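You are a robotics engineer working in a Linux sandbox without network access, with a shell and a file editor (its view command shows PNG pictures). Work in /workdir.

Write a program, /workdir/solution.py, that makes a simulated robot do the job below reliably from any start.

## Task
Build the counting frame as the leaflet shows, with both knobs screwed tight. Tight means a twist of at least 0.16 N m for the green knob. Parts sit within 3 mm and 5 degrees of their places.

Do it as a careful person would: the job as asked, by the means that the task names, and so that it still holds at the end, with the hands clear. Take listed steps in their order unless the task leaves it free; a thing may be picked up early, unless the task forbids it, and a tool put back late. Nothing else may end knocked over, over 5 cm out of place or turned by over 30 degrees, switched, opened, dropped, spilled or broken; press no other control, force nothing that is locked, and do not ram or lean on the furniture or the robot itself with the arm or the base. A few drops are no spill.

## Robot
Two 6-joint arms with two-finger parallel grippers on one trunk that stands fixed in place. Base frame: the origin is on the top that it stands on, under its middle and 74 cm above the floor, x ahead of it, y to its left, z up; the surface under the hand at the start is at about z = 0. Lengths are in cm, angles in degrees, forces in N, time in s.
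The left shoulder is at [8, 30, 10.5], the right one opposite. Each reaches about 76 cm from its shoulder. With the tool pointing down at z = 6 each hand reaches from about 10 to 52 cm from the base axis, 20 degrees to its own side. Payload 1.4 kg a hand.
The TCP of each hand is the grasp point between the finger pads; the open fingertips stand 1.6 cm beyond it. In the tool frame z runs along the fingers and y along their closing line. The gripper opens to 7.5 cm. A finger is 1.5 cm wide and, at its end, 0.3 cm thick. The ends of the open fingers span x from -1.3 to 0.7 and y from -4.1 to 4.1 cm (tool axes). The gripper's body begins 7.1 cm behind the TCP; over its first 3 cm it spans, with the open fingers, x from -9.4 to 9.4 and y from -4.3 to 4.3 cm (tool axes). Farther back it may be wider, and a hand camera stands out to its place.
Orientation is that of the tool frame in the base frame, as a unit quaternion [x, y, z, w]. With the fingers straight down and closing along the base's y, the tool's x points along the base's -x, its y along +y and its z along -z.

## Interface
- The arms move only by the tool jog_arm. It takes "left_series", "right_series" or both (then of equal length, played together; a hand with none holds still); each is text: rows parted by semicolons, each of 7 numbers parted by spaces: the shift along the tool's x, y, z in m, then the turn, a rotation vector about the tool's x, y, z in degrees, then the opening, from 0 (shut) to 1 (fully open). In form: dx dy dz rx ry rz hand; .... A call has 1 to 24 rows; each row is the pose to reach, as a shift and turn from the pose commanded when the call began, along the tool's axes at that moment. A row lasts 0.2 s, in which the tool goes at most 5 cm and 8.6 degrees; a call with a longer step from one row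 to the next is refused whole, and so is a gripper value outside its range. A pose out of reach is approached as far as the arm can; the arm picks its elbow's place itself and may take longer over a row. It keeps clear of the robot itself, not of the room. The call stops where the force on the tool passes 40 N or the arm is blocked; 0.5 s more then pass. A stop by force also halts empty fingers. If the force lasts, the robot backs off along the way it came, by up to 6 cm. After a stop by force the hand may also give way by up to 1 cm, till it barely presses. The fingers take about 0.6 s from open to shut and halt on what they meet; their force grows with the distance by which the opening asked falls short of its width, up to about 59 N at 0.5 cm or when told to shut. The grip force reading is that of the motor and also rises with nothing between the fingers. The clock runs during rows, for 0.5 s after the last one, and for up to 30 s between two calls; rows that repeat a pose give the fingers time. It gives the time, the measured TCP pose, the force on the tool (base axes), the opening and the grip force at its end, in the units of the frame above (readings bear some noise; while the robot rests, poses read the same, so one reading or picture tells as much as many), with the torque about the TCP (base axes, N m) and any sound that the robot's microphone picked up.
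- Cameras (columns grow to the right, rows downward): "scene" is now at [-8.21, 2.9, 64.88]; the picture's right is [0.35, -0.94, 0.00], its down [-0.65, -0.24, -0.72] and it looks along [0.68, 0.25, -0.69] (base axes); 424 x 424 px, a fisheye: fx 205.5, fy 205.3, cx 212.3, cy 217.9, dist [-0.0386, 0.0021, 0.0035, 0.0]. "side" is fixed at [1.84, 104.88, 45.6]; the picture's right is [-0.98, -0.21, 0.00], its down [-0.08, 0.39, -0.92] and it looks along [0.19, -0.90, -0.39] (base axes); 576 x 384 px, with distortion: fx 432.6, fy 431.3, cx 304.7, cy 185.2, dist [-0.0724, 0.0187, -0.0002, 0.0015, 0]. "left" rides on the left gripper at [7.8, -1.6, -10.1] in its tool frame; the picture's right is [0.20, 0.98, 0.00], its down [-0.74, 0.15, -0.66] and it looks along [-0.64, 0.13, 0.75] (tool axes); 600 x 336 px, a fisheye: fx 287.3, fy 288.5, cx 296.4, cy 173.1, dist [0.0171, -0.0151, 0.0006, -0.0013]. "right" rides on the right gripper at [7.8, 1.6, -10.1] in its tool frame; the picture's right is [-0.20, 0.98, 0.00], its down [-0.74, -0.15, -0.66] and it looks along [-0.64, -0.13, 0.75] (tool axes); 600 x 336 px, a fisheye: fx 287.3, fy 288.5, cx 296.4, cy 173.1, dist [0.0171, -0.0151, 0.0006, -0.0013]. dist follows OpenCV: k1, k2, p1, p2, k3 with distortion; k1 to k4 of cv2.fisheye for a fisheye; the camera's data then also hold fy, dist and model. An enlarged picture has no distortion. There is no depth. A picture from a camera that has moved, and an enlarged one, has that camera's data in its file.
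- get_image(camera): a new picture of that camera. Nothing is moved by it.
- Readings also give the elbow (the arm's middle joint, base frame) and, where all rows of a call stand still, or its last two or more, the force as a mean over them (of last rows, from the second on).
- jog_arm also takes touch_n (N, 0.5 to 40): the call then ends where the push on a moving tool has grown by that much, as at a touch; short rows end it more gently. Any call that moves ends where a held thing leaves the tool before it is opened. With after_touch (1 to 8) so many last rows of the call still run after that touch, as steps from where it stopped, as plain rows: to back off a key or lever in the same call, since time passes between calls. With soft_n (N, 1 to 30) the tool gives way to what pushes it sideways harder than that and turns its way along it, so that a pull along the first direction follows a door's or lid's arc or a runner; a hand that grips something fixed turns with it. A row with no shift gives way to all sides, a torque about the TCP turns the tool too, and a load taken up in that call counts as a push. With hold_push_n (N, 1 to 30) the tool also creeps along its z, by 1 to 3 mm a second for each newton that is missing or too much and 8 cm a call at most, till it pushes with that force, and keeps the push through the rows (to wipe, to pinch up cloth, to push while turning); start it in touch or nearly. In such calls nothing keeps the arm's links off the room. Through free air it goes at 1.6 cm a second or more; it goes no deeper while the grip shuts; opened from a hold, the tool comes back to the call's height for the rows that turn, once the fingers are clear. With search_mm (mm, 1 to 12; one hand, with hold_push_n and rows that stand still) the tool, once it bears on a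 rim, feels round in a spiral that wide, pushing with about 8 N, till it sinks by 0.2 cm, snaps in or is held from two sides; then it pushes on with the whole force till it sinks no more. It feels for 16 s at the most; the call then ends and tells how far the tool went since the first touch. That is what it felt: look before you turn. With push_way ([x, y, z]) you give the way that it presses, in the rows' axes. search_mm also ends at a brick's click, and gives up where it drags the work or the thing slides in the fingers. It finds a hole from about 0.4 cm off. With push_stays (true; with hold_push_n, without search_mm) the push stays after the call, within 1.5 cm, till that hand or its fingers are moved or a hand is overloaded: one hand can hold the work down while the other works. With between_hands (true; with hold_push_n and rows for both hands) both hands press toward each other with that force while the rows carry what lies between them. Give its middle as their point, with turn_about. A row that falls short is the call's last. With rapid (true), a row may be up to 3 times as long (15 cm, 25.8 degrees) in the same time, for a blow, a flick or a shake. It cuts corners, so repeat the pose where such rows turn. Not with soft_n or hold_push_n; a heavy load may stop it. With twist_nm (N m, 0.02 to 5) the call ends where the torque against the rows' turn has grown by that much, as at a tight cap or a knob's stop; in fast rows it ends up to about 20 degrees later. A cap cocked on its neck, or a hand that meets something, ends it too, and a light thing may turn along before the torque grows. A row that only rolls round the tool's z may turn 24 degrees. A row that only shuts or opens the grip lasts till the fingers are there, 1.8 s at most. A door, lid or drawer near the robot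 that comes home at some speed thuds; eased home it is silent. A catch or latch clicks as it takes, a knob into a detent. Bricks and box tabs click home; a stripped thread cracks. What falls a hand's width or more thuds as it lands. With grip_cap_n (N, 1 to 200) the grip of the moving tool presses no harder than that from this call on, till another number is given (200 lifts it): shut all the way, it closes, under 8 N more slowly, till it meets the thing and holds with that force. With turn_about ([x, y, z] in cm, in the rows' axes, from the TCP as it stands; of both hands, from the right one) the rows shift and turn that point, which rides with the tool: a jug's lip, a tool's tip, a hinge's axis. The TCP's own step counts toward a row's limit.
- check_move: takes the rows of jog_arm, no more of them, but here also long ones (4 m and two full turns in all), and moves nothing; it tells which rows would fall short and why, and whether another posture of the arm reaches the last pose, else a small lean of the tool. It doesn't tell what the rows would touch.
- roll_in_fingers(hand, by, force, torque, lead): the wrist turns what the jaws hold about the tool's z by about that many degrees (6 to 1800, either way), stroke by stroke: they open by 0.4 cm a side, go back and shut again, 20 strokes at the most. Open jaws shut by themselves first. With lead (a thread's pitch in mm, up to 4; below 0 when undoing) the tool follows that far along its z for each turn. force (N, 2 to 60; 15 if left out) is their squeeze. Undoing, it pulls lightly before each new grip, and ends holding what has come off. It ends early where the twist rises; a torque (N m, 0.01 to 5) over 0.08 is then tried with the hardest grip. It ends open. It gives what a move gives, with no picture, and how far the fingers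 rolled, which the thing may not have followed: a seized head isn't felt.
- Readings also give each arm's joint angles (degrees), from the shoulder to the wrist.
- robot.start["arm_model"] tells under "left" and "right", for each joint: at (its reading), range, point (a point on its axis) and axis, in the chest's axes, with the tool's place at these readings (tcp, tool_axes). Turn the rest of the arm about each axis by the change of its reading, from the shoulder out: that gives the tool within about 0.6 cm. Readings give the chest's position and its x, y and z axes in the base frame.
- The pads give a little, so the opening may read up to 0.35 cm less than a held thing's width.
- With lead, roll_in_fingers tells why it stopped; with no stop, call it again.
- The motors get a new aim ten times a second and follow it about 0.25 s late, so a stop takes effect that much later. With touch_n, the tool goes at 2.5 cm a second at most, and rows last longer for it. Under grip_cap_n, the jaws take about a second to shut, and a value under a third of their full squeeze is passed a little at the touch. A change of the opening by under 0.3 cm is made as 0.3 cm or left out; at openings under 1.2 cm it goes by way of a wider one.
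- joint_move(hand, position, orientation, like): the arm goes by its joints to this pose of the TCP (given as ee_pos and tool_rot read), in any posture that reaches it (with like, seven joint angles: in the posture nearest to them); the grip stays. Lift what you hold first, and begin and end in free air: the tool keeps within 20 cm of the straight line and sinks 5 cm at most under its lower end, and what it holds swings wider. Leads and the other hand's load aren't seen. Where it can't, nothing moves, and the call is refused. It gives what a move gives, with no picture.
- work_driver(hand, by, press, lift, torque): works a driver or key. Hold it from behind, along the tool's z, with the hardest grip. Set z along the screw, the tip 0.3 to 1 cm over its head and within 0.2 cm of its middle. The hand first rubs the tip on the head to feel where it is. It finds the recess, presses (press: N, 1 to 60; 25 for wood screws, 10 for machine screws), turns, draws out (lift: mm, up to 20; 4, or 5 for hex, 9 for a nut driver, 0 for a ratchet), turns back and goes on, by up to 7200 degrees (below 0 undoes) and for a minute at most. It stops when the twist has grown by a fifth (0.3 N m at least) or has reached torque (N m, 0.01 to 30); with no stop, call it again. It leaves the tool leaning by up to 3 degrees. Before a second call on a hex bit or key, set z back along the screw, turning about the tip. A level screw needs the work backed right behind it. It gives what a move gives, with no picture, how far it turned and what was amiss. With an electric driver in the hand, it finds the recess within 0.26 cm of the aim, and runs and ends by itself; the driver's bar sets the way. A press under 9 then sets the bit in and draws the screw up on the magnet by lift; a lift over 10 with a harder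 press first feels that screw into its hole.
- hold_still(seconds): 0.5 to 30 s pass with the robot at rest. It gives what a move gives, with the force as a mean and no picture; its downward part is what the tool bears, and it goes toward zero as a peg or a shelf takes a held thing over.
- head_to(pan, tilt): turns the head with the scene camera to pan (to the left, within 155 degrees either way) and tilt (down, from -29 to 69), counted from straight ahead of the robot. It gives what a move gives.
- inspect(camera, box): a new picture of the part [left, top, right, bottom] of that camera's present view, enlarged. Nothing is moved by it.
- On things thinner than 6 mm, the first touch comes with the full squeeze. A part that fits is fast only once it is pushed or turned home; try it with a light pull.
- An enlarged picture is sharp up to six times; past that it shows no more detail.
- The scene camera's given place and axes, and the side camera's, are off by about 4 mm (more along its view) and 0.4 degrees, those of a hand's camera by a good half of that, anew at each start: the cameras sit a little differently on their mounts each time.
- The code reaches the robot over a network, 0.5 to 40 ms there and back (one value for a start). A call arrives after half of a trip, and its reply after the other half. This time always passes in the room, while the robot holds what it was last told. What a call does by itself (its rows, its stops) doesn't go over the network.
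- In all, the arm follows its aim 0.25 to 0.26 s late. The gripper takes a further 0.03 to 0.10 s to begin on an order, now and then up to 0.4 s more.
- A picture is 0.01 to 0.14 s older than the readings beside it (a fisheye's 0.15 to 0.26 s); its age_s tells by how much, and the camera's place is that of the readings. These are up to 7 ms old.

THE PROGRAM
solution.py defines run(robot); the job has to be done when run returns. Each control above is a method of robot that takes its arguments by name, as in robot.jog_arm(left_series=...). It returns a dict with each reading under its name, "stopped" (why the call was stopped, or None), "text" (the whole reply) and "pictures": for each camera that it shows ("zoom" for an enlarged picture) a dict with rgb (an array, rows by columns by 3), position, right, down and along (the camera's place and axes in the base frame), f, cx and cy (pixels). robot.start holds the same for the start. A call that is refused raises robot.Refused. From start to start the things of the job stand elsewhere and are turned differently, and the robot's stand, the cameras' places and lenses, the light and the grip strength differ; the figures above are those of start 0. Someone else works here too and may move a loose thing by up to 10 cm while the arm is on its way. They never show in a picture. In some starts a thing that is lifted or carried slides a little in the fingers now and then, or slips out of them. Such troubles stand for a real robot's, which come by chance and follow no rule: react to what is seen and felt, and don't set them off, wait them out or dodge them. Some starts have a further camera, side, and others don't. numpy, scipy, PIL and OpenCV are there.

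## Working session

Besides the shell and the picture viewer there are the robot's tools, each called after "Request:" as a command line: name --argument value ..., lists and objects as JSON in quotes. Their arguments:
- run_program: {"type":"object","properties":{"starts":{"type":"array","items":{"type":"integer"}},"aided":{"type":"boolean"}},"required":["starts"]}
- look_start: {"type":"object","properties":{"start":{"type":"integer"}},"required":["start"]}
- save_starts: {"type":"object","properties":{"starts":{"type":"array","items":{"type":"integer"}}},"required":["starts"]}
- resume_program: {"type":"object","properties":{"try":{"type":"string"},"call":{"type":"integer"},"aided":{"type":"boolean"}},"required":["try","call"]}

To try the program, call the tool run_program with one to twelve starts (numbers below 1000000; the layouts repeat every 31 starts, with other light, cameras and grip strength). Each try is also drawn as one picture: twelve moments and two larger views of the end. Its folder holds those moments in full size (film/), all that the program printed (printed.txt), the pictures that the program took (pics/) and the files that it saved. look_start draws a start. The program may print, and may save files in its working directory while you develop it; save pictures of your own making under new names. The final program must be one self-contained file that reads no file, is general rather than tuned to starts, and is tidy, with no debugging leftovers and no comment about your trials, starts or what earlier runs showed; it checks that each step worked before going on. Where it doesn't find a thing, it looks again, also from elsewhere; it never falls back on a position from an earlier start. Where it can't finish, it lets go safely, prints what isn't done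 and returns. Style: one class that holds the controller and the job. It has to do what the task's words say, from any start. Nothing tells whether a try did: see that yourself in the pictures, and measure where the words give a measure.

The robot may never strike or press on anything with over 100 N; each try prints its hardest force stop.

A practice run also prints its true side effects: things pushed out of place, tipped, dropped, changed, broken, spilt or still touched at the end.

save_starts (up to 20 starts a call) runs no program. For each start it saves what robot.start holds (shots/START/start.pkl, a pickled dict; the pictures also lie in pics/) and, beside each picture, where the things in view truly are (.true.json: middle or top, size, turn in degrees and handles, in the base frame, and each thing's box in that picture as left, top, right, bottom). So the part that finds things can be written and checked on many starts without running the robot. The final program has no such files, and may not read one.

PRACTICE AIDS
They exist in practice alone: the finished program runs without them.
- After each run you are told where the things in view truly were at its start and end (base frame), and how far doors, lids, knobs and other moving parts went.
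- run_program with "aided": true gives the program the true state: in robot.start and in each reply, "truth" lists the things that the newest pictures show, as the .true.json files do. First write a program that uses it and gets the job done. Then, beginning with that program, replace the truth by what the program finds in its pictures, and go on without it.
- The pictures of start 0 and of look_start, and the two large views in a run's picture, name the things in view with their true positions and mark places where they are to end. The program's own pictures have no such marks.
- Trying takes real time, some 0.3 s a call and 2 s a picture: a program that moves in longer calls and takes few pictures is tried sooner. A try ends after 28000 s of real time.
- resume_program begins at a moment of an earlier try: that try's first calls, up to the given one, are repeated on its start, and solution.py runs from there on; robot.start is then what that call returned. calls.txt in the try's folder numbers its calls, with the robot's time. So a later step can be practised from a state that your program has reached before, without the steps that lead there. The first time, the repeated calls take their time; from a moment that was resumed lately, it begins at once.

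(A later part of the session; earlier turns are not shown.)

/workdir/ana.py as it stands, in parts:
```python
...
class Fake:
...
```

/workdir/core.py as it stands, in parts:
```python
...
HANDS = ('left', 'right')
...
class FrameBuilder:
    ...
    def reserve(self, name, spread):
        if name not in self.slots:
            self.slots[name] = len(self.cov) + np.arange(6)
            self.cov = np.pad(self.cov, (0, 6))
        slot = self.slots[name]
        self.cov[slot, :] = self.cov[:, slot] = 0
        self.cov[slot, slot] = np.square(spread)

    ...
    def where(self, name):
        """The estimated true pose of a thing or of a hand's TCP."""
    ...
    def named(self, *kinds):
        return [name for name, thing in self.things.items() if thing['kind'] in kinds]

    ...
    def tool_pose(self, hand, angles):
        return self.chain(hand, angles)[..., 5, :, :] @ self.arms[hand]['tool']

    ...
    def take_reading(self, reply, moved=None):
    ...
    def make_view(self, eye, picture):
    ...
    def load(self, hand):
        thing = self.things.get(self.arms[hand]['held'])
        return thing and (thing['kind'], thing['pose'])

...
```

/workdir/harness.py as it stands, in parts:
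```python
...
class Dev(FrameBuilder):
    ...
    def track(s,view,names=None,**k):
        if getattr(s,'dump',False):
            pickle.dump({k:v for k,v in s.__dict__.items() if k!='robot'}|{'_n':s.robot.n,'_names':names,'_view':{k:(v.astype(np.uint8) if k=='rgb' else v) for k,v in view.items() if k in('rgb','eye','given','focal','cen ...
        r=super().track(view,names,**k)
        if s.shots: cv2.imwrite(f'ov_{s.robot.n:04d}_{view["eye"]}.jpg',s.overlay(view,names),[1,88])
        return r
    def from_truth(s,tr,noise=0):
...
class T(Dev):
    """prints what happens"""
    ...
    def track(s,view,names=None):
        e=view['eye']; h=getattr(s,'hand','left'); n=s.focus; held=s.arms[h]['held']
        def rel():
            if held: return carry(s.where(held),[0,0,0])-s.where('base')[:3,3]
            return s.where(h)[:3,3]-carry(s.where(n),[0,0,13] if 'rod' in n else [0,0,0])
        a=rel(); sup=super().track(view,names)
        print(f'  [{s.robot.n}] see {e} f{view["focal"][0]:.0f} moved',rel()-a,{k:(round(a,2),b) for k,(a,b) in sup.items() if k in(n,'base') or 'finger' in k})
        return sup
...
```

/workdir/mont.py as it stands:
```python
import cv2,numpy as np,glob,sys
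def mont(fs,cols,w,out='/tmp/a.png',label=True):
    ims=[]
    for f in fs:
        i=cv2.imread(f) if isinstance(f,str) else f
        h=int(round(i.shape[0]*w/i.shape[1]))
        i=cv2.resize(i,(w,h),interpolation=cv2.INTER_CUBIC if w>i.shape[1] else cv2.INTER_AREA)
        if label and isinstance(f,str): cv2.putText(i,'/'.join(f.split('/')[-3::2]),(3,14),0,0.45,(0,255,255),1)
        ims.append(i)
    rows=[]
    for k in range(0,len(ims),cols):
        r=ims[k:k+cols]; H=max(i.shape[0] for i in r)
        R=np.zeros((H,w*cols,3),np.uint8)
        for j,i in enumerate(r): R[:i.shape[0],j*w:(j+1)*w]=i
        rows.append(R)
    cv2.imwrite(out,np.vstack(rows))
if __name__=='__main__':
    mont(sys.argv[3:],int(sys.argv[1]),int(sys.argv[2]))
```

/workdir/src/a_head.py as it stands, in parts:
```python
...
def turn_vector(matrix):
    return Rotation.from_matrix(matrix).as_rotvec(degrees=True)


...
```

View /tmp/a.png

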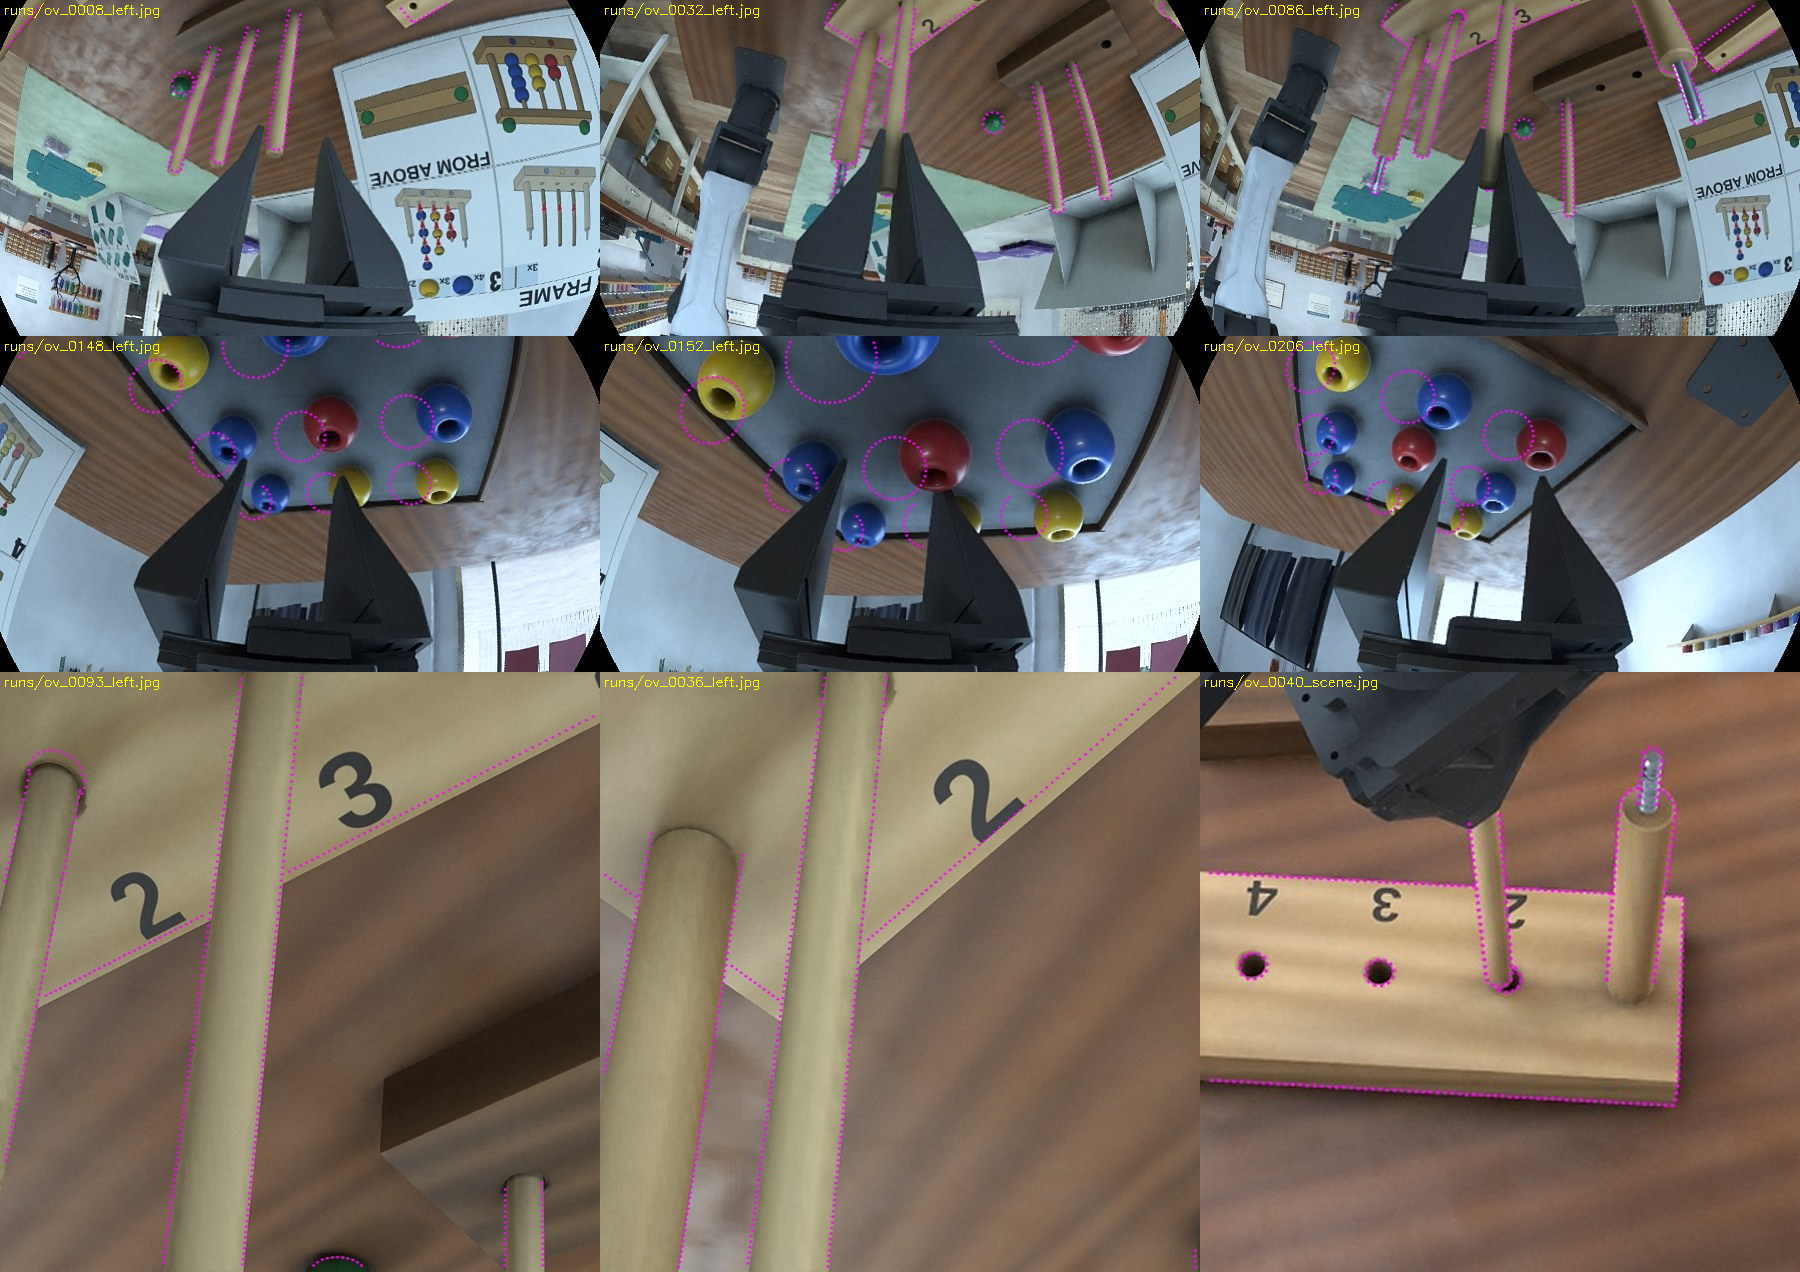

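```bash
cd /workdir; cat > t14.py <<'E'
from harness import *
from ana import Fake
from mont import mont
import glob
def loadpic(f):
    p=json.load(open(f[:-4]+'.json')); p['rgb']=cv2.imread(f)[:,:,::-1].copy(); return p
def fit(run,st,last=9999):
    s0=pickle.load(open(f'shots/{st}/start.pkl','rb')); log=pickle.load(open(run+'/log.pkl','rb')); out=[]
    tr=json.load(open(f'shots/{st}/pics/000_scene.true.json'))['things']
    for h in HANDS:
        gi=[i for i,l in enumerate(log) if l[1]=='get_image' and l[2]['camera']==h]; fs=sorted(glob.glob(f'{run}/pics/*_{h}.png'))[1:]
        b=Dev(Fake(s0)); b.shots=False; b.track(b.make_view(h,s0['pictures'][h]),[h+' finger+',h+' finger-']); qlast=None
        for i,f in zip(gi,fs):
            if log[i][0]>last: break
            rs=[l[3] for l in log[:i] if 't' in l[3]]; b.take_reading(rs[-1] if rs else s0)
            q=b.arms[h]['angles']
            if qlast is not None and np.abs(q-qlast).max()<4: continue
            qlast=q; b.from_truth(tr)
            for n in b.named('rod'): b.things[n]['kind']='eye'
            for n in list(b.things):
                if n in b.slots and 'eye' not in n: b.reserve(n,[.04,.04,0,0,0,.3 if n in('base','rail') else 0])
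            v=b.make_view(h,loadpic(f)); best=None
            for rep in range(2):
                b.reserve((h,'bias'),[2.5]*6); b.arms[h]['bias']=np.zeros(6); b.arms[h]['play']=np.zeros(6); b.reserve((h,'play'),[0]*6); m=b.things[h+' eye']['pose'].copy(); b.reserve(h+' eye',[0]*6)
                sup=b.track(v); b.reserve((h,'bias'),[1]*6); sup=b.track(v)
                sc=sum(a*n for a,n in sup.values())/max(1,sum(n for a,n in sup.values()))
                if best is None or sc>best[0]: best=(sc,b.arms[h]['bias'].copy(),b.where(h),b.cov[np.ix_(b.slots[h,'bias'],b.slots[h,'bias'])].copy())
            sc,bias,T1,C=best; T0=b.tool_pose(h,q)
            out.append((h,log[i][0],q,bias,C,sc))
            print(h[0],'%3d'%log[i][0],q.round(),'sup %.2f'%sc,'bias',bias,'sd',np.sqrt(np.diag(C)).round(1),'dTCP',T1[:3,3]-T0[:3,3],'rot(tool)',turn_vector(T0[:3,:3].T@T1[:3,:3]))
    return out
if __name__=='__main__':
    o=fit(sys.argv[1],int(sys.argv[2]),int(sys.argv[3])); pickle.dump(o,open(sys.argv[1]+'/fit.pkl','wb'))
E
python3 t14.py runs/013_start0 0 210; python3 t14.py runs/006_start7 7 999
```

```text
l   1 [ 1. 25. 76. 79. 89.  1.] sup 0.76 bias [-1.44  3.15 -4.02  4.4  -2.49  2.74] sd [0.1 0.5 0.6 0.4 0.1 0.2] dTCP [-0.16 -0.08  0.1 ] rot(tool) [ 2.4   3.58 -4.3 ]
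l   8 [44. 12. 77. 63. 91. -5.] sup 0.86 bias [-2.04  0.43  1.03  2.71 -1.92  1.73] sd [0.5 0.4 0.7 0.5 0.6 0.5] dTCP [-0.53  1.45 -1.16] rot(tool) [ 1.31  4.1  -3.53]
l  11 [45. 12. 83. 54. 92. -3.] sup 0.72 bias [-0.39  2.54  1.13 -0.84 -0.51  1.25] sd [0.5 0.5 0.7 0.6 0.7 0.5] dTCP [ 0.14 -0.09 -2.28] rot(tool) [ 0.46  2.82 -1.52]
l  30 [45. 15. 75. 60. 91. -4.] sup 0.84 bias [-0.35 -0.1   1.06  1.52  0.27 -0.41] sd [0.6 0.8 0.7 0.8 0.8 1. ] dTCP [-0.41  0.93 -0.74] rot(tool) [-0.26  2.51  0.17]
l  32 [72.  8. 83. 59. 88. -8.] sup 0.63 bias [-2.45 -0.9   3.97  1.81 -1.83  1.35] sd [0.1 0.2 0.3 0.3 0.2 0.2] dTCP [ 0.2   2.34 -1.89] rot(tool) [ 1.28  4.66 -3.73]
l  67 [ 48.  18.  66.  64.  86. -15.] sup 0.57 bias [-1.56  0.54  0.86  2.99 -1.6   1.47] sd [0.5 0.4 0.7 0.5 0.7 0.6] dTCP [-0.49  1.39 -1.28] rot(tool) [ 1.85  3.93 -3.18]
l  71 [ 49.  20.  72.  56.  86. -14.] sup 0.74 bias [-1.53  0.54  0.9   2.79 -1.33  1.5 ] sd [0.5 0.5 0.7 0.6 0.8 0.8] dTCP [-0.41  1.47 -1.31] rot(tool) [ 1.51  3.87 -3.16]
l  84 [ 49.  23.  63.  63.  86. -14.] sup 0.77 bias [-1.43  0.26  0.9   2.66 -1.07  1.9 ] sd [0.5 0.4 0.7 0.5 0.7 0.6] dTCP [-0.39  1.41 -1.06] rot(tool) [ 1.21  3.53 -3.44]
l  86 [68.  0. 90. 60. 94.  2.] sup 0.63 bias [-2.61 -0.39  2.91  2.2  -2.15  0.92] sd [0.1 0.2 0.2 0.2 0.1 0.2] dTCP [ 0.06  2.05 -1.71] rot(tool) [ 0.69  4.86 -3.  ]
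l  92 [69. -1. 94. 56. 94.  3.] sup 0.61 bias [-2.2  -0.17  2.39  2.58 -1.94  1.21] sd [0.1 0.2 0.2 0.2 0.2 0.2] dTCP [-0.1   1.95 -1.66] rot(tool) [ 0.55  4.94 -2.87]
l 148 [-47. -11. 125.  41.  90.  -6.] sup 0.70 bias [ 0.86  3.2  -0.52  0.75 -2.15  5.9 ] sd [0.2 0.2 0.3 0.3 0.3 0.3] dTCP [ 0.92 -1.2  -1.23] rot(tool) [ 2.65  3.31 -5.15]
l 152 [-47.  -6. 130.  30.  91.  -6.] sup 0.57 bias [ 0.64  3.98 -1.46  1.24 -2.63  5.5 ] sd [0.1 0.2 0.2 0.2 0.2 0.2] dTCP [ 0.99 -1.15 -1.29] rot(tool) [ 3.08  3.62 -4.95]
l 165 [-47.  -7. 125.  38.  91.  -6.] sup 0.55 bias [ 1.07  3.48 -0.82  0.67 -2.26  5.81] sd [0.2 0.2 0.3 0.3 0.3 0.3] dTCP [ 1.11 -1.22 -1.29] rot(tool) [ 2.82  3.21 -4.83]
l 168 [72. 17. 66. 73. 90. -6.] sup 0.54 bias [-2.36 -1.4   4.04  2.23 -1.88  1.38] sd [0.1 0.4 0.5 0.4 0.2 0.2] dTCP [ 0.12  2.45 -1.32] rot(tool) [ 1.49  4.71 -3.65]
l 172 [73. 15. 70. 69. 90. -6.] sup 0.54 bias [-2.07 -1.36  4.04  2.21 -1.86  1.23] sd [0.1 0.4 0.6 0.4 0.2 0.2] dTCP [-0.01  2.41 -1.47] rot(tool) [ 1.48  4.76 -3.17]
l 206 [-49. -29. 136.  52. 104.  36.] sup 0.65 bias [ 1.77  4.02  0.05  0.4  -2.65  6.27] sd [0.3 0.2 0.2 0.2 0.3 0.3] dTCP [ 1.28 -1.2  -1.33] rot(tool) [-0.01  5.13 -3.65]
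r   3 [ 1. 26. 74. 81. 89.  1.] sup 0.73 bias [ 0.29 -0.69  0.27  0.66 -0.39 -0.61] sd [0.7 0.8 0.7 0.7 0.7 1. ] dTCP [-0.4   0.23  0.35] rot(tool) [-0.38  0.24 -0.89]
r 112 [38.  8. 84. 67. 88. -7.] sup 0.70 bias [-0.95  1.48  0.08  1.75 -0.4  -1.94] sd [0.1 0.2 0.3 0.2 0.1 0.1] dTCP [-0.07 -0.82 -1.01] rot(tool) [-0.5   3.24 -0.93]
r 115 [39.  8. 91. 57. 88. -5.] sup 0.67 bias [-0.84  1.72 -0.72  2.38 -0.37 -1.99] sd [0.1 0.1 0.2 0.2 0.1 0.1] dTCP [-0.09 -0.81 -0.85] rot(tool) [-0.4   3.32 -1.08]
r 124 [39. 10. 82. 65. 88. -5.] sup 0.70 bias [-1.1   1.42 -0.51  2.28 -0.42 -2.09] sd [0.1 0.2 0.3 0.3 0.1 0.1] dTCP [-0.01 -0.95 -0.77] rot(tool) [-0.37  3.12 -0.93]
r 126 [66. 11. 80. 66. 87. -7.] sup 0.61 bias [-0.74  0.66  1.69  1.64  0.53 -1.86] sd [0.1 0.2 0.4 0.3 0.2 0.1] dTCP [ 0.21 -1.37 -1.38] rot(tool) [ 0.23  4.03 -0.99]
r 137 [66.  9. 84. 62. 87. -7.] sup 0.58 bias [-0.37  0.49  1.85  1.46  0.56 -1.89] sd [0.1 0.2 0.3 0.3 0.2 0.1] dTCP [ 0.01 -1.29 -1.4 ] rot(tool) [ 0.2   3.85 -1.4 ]
l   7 [ 21. -45. 141.  56.  99.  19.] sup 0.70 bias [ 0.95 -3.34  1.68 -1.13 -0.54 -1.23] sd [0.3 0.2 0.1 0.2 0.2 0.3] dTCP [-0.18 -0.29 -0.  ] rot(tool) [ 1.88 -2.41  1.62]
l   9 [ 14. -17. 131.  52.  93.   2.] sup 0.70 bias [ 0.3  -2.57  2.25 -2.19 -0.73 -1.27] sd [0.1 0.1 0.1 0.1 0.1 0.2] dTCP [-0.09 -0.21 -0.13] rot(tool) [ 0.86 -2.5   1.44]
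l  11 [ 15. -21. 130.  58.  91. -13.] sup 0.71 bias [ 0.28 -2.08  1.75 -1.88 -0.46 -0.98] sd [0.1 0.2 0.1 0.2 0.1 0.2] dTCP [ 0.05 -0.17 -0.16] rot(tool) [-0.   -2.28  1.21]
l  13 [-43. -46. 129.  82.  66. -87.] sup 0.73 bias [-4.02 -1.75  0.61 -0.21 -2.39 -4.93] sd [0.5 0.2 0.3 0.3 0.3 0.5] dTCP [0.12 0.39 0.26] rot(tool) [-2.84 -1.33  2.  ]
l  15 [  9. -15. 113.  81.  91.  36.] sup 0.80 bias [ 0.11 -2.88  2.34 -2.31 -0.71 -1.41] sd [0.3 0.3 0.3 0.2 0.2 0.4] dTCP [-0.19 -0.12 -0.24] rot(tool) [ 2.24 -1.9   1.5 ]
l  17 [ -4. -41. 134.  64.  83.   3.] sup 0.75 bias [ 0.16 -3.14  1.73 -1.22 -0.57 -1.09] sd [0.3 0.2 0.2 0.2 0.2 0.3] dTCP [-0.12 -0.13 -0.08] rot(tool) [ 0.74 -2.56  1.57]
l  19 [ 19. -12. 127.  54.  90. -23.] sup 0.68 bias [ 0.15 -2.11  1.89 -1.8  -0.97 -1.  ] sd [0.1 0.1 0.1 0.1 0.1 0.1] dTCP [-0.11 -0.24 -0.12] rot(tool) [ 0.09 -2.25  1.16]
l  21 [ 19. -26. 129.  60.  95.   4.] sup 0.70 bias [ 0.54 -2.47  1.92 -1.77 -0.67 -1.16] sd [0.2 0.2 0.2 0.2 0.1 0.2] dTCP [-0.12 -0.25 -0.16] rot(tool) [ 0.96 -2.3   1.49]
l  23 [ 10. -15. 121.  68.  90. -38.] sup 0.77 bias [-0.17 -2.35  1.93 -1.96 -1.31 -1.58] sd [0.1 0.2 0.2 0.2 0.1 0.1] dTCP [ 0.01 -0.23 -0.18] rot(tool) [-0.47 -2.67  1.42]
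l  25 [  5. -23. 127.  62.  88. -49.] sup 0.78 bias [-0.39 -2.44  1.72 -1.48 -1.36 -1.78] sd [0.1 0.2 0.2 0.2 0.1 0.1] dTCP [-0.02 -0.17 -0.04] rot(tool) [-0.88 -2.39  1.51]
l  27 [ 13. -22. 129.  58.  93.  36.] sup 0.76 bias [ 0.19 -2.91  2.35 -2.08 -0.8  -1.57] sd [0.2 0.2 0.2 0.2 0.2 0.3] dTCP [-0.22 -0.15 -0.13] rot(tool) [ 2.24 -1.66  1.64]
l  29 [  3. -37. 136.  59.  87. -41.] sup 0.69 bias [-0.4  -2.31  1.14 -0.91 -1.26 -1.78] sd [0.2 0.2 0.2 0.2 0.1 0.2] dTCP [ 0.04 -0.15  0.09] rot(tool) [-0.59 -2.29  1.54]
l  31 [ 29. -40. 120.  83.  95.  62.] sup 0.73 bias [ 2.32 -3.    1.75 -1.18 -0.    0.18] sd [0.4 0.3 0.2 0.2 0.2 0.4] dTCP [-0.57 -0.3  -0.16] rot(tool) [ 2.67 -0.6   1.78]
l  33 [  7. -11. 111.  81.  90.   8.] sup 0.75 bias [ 0.06 -2.84  2.5  -2.43 -1.02 -1.33] sd [0.2 0.2 0.2 0.2 0.1 0.2] dTCP [-0.16 -0.2  -0.32] rot(tool) [ 1.35 -2.62  1.4 ]
l  36 [ 25. -26. 104.  80.  75. -58.] sup 0.57 bias [ 1.47 -0.64 -0.6  -0.26  0.5   0.23] sd [0.4 0.3 0.4 0.3 0.3 0.4] dTCP [-0.09 -0.37  0.54] rot(tool) [-0.91 -0.63  1.46]
l  38 [ 43. -20.  97.  83.  81. -54.] sup 0.61 bias [ 1.55 -0.97  0.75 -1.42 -0.36  0.15] sd [0.3 0.3 0.4 0.3 0.2 0.3] dTCP [-0.31 -0.66  0.1 ] rot(tool) [-0.57 -1.57  1.54]
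l  40 [ 64. -22.  98.  83.  91.  -3.] sup 0.67 bias [ 3.11 -1.14  1.25 -1.55  0.67  1.07] sd [0.3 0.3 0.3 0.2 0.2 0.3] dTCP [-0.77 -0.53 -0.12] rot(tool) [ 0.45 -1.51  1.78]
l  42 [ 72. -19.  97.  83.  94.  49.] sup 0.72 bias [ 3.39 -0.89  1.48 -1.73  1.01  1.42] sd [0.3 0.2 0.2 0.1 0.2 0.2] dTCP [-0.96 -0.46 -0.27] rot(tool) [ 1.13 -0.8   1.69]
l  44 [ 52. -13.  92.  85.  88. -19.] sup 0.63 bias [ 2.3  -1.64  1.78 -1.93  0.33  0.79] sd [0.2 0.3 0.3 0.2 0.2 0.2] dTCP [-0.63 -0.55 -0.14] rot(tool) [-0.22 -1.73  1.47]
l  46 [ 63. -14.  92.  85.  92.  14.] sup 0.71 bias [ 2.55 -1.33  1.71 -1.88  0.27  0.58] sd [0.2 0.2 0.3 0.2 0.2 0.2] dTCP [-0.79 -0.49 -0.22] rot(tool) [ 0.88 -1.43  1.79]
l  48 [ 51. -21.  96.  85.  87. -23.] sup 0.62 bias [ 2.68 -1.76  1.53 -1.71  0.62  1.13] sd [0.3 0.3 0.4 0.3 0.2 0.3] dTCP [-0.62 -0.5  -0.04] rot(tool) [-0.38 -1.82  1.45]
l  50 [ 35. -25.  99.  85.  80. -52.] sup 0.62 bias [ 2.   -1.94  1.38 -1.71  0.24  0.93] sd [0.3 0.3 0.4 0.3 0.2 0.4] dTCP [-0.4  -0.5   0.08] rot(tool) [-1.18 -1.59  1.29]
l  52 [ 73. -18.  96.  83.  97.  42.] sup 0.70 bias [ 3.23 -0.75  1.33 -1.5   0.77  1.14] sd [0.3 0.2 0.2 0.1 0.2 0.2] dTCP [-0.97 -0.46 -0.26] rot(tool) [ 1.11 -0.74  1.75]
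l  54 [ 48.  -4.  85.  85.  88. -43.] sup 0.67 bias [ 1.87 -0.74  0.79 -1.36  0.11  0.8 ] sd [0.2 0.3 0.4 0.3 0.1 0.3] dTCP [-0.48 -0.76  0.01] rot(tool) [-0.6  -1.16  1.04]
l  56 [ 64. -23.  99.  82.  93.  18.] sup 0.70 bias [ 3.27 -1.29  1.4  -1.5   0.87  1.15] sd [0.3 0.2 0.2 0.1 0.2 0.2] dTCP [-0.81 -0.43 -0.15] rot(tool) [ 0.87 -1.34  1.79]
l  58 [ 59. -22.  99.  83.  91.  18.] sup 0.72 bias [ 3.4  -1.72  1.69 -1.79  1.08  1.29] sd [0.3 0.2 0.3 0.1 0.2 0.2] dTCP [-0.79 -0.45 -0.15] rot(tool) [ 0.77 -1.76  1.81]
l  60 [ 39. -20.  98.  84.  82. -21.] sup 0.68 bias [ 1.51 -2.11  1.72 -1.9  -0.07  0.2 ] sd [0.2 0.3 0.3 0.2 0.2 0.3] dTCP [-0.38 -0.39 -0.04] rot(tool) [-0.19 -2.13  1.53]
l  62 [ 31. -24. 100.  84.  78. -46.] sup 0.61 bias [ 1.43 -1.58  1.07 -1.44 -0.13 -0.  ] sd [0.3 0.3 0.4 0.3 0.2 0.3] dTCP [-0.24 -0.46  0.09] rot(tool) [-0.72 -1.61  1.7 ]
r  66 [ 44. -12.  92.  84.  89. -40.] sup 0.61 bias [ 0.86 -1.66  1.46 -0.9   0.42  2.81] sd [0.2 0.2 0.3 0.2 0.1 0.2] dTCP [-0.57 -0.02 -0.04] rot(tool) [ 0.82 -0.74  1.98]
r  68 [ 34. -38. 104.  85.  87. -51.] sup 0.60 bias [ 0.92 -2.51  0.92 -0.35  0.6   2.57] sd [0.4 0.2 0.3 0.3 0.3 0.4] dTCP [-0.66 -0.23  0.1 ] rot(tool) [ 1.56 -1.09  1.67]
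r  70 [ 42. -30. 104.  85.  88. -23.] sup 0.59 bias [ 1.96 -1.99  1.55 -0.89  1.13  3.24] sd [0.3 0.2 0.3 0.2 0.2 0.3] dTCP [-0.57  0.05 -0.2 ] rot(tool) [ 0.86 -1.03  1.38]
r  72 [ 66. -21. 101.  85.  92.  46.] sup 0.67 bias [ 3.38 -0.94  1.56 -1.    2.17  4.44] sd [0.3 0.2 0.3 0.2 0.2 0.3] dTCP [-0.67  0.27 -0.42] rot(tool) [ 0.42 -1.27  1.22]
r  74 [ 66. -11.  93.  85.  95.  66.] sup 0.68 bias [ 2.62 -0.45  1.17 -0.85  1.42  3.89] sd [0.2 0.2 0.3 0.2 0.2 0.2] dTCP [-0.69  0.45 -0.33] rot(tool) [-0.06 -0.89  1.36]
r  76 [ 31. -17.  96.  85.  86. -58.] sup 0.63 bias [ 0.16 -0.96 -0.31  0.41  0.42  2.09] sd [0.2 0.2 0.3 0.2 0.1 0.2] dTCP [-0.38 -0.2   0.43] rot(tool) [ 0.92 -0.15  1.88]
r  78 [ 36. -34. 104.  85.  86. -48.] sup 0.60 bias [ 0.91 -2.24  1.4  -0.66  0.5   2.45] sd [0.3 0.2 0.3 0.3 0.2 0.3] dTCP [-0.59 -0.14 -0.11] rot(tool) [ 1.13 -0.91  1.53]
r  80 [ 32. -23. 102.  81.  84. -59.] sup 0.59 bias [-0.5  -1.05 -0.74  1.34  0.15  1.31] sd [0.2 0.2 0.3 0.2 0.1 0.2] dTCP [-0.5  -0.52  0.55] rot(tool) [0.59 0.01 1.73]
r  84 [ 26. -25. 102.  83.  80. -66.] sup 0.59 bias [-0.33 -1.57  0.55 -0.2   0.17  1.89] sd [0.2 0.2 0.3 0.3 0.2 0.3] dTCP [-0.4  -0.31  0.19] rot(tool) [ 1.25 -0.26  1.99]
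r  86 [ 19. -22. 100.  84.  78. -78.] sup 0.61 bias [-0.84 -1.59  1.25 -0.76 -0.44  1.09] sd [0.2 0.2 0.3 0.3 0.1 0.3] dTCP [-0.3  -0.28 -0.04] rot(tool) [ 1.17 -0.45  1.64]
r  88 [ 37. -23. 100.  84.  86. -47.] sup 0.61 bias [ 1.22 -2.29  1.81 -0.96  0.56  2.51] sd [0.2 0.2 0.3 0.2 0.1 0.2] dTCP [-0.67 -0.05 -0.13] rot(tool) [ 1.07 -0.85  1.27]
r  90 [ 32. -24. 100.  84.  85. -55.] sup 0.60 bias [ 0.89 -2.02  1.27 -0.61  0.75  2.86] sd [0.2 0.2 0.3 0.3 0.1 0.2] dTCP [-0.6  -0.13  0.02] rot(tool) [ 1.3  -0.42  1.93]
r  92 [ 65. -25. 101.  84.  95.  43.] sup 0.67 bias [ 4.16 -1.12  1.62 -0.88  2.44  4.96] sd [0.4 0.2 0.3 0.2 0.3 0.3] dTCP [-0.84  0.33 -0.36] rot(tool) [ 0.11 -1.21  1.14]
```

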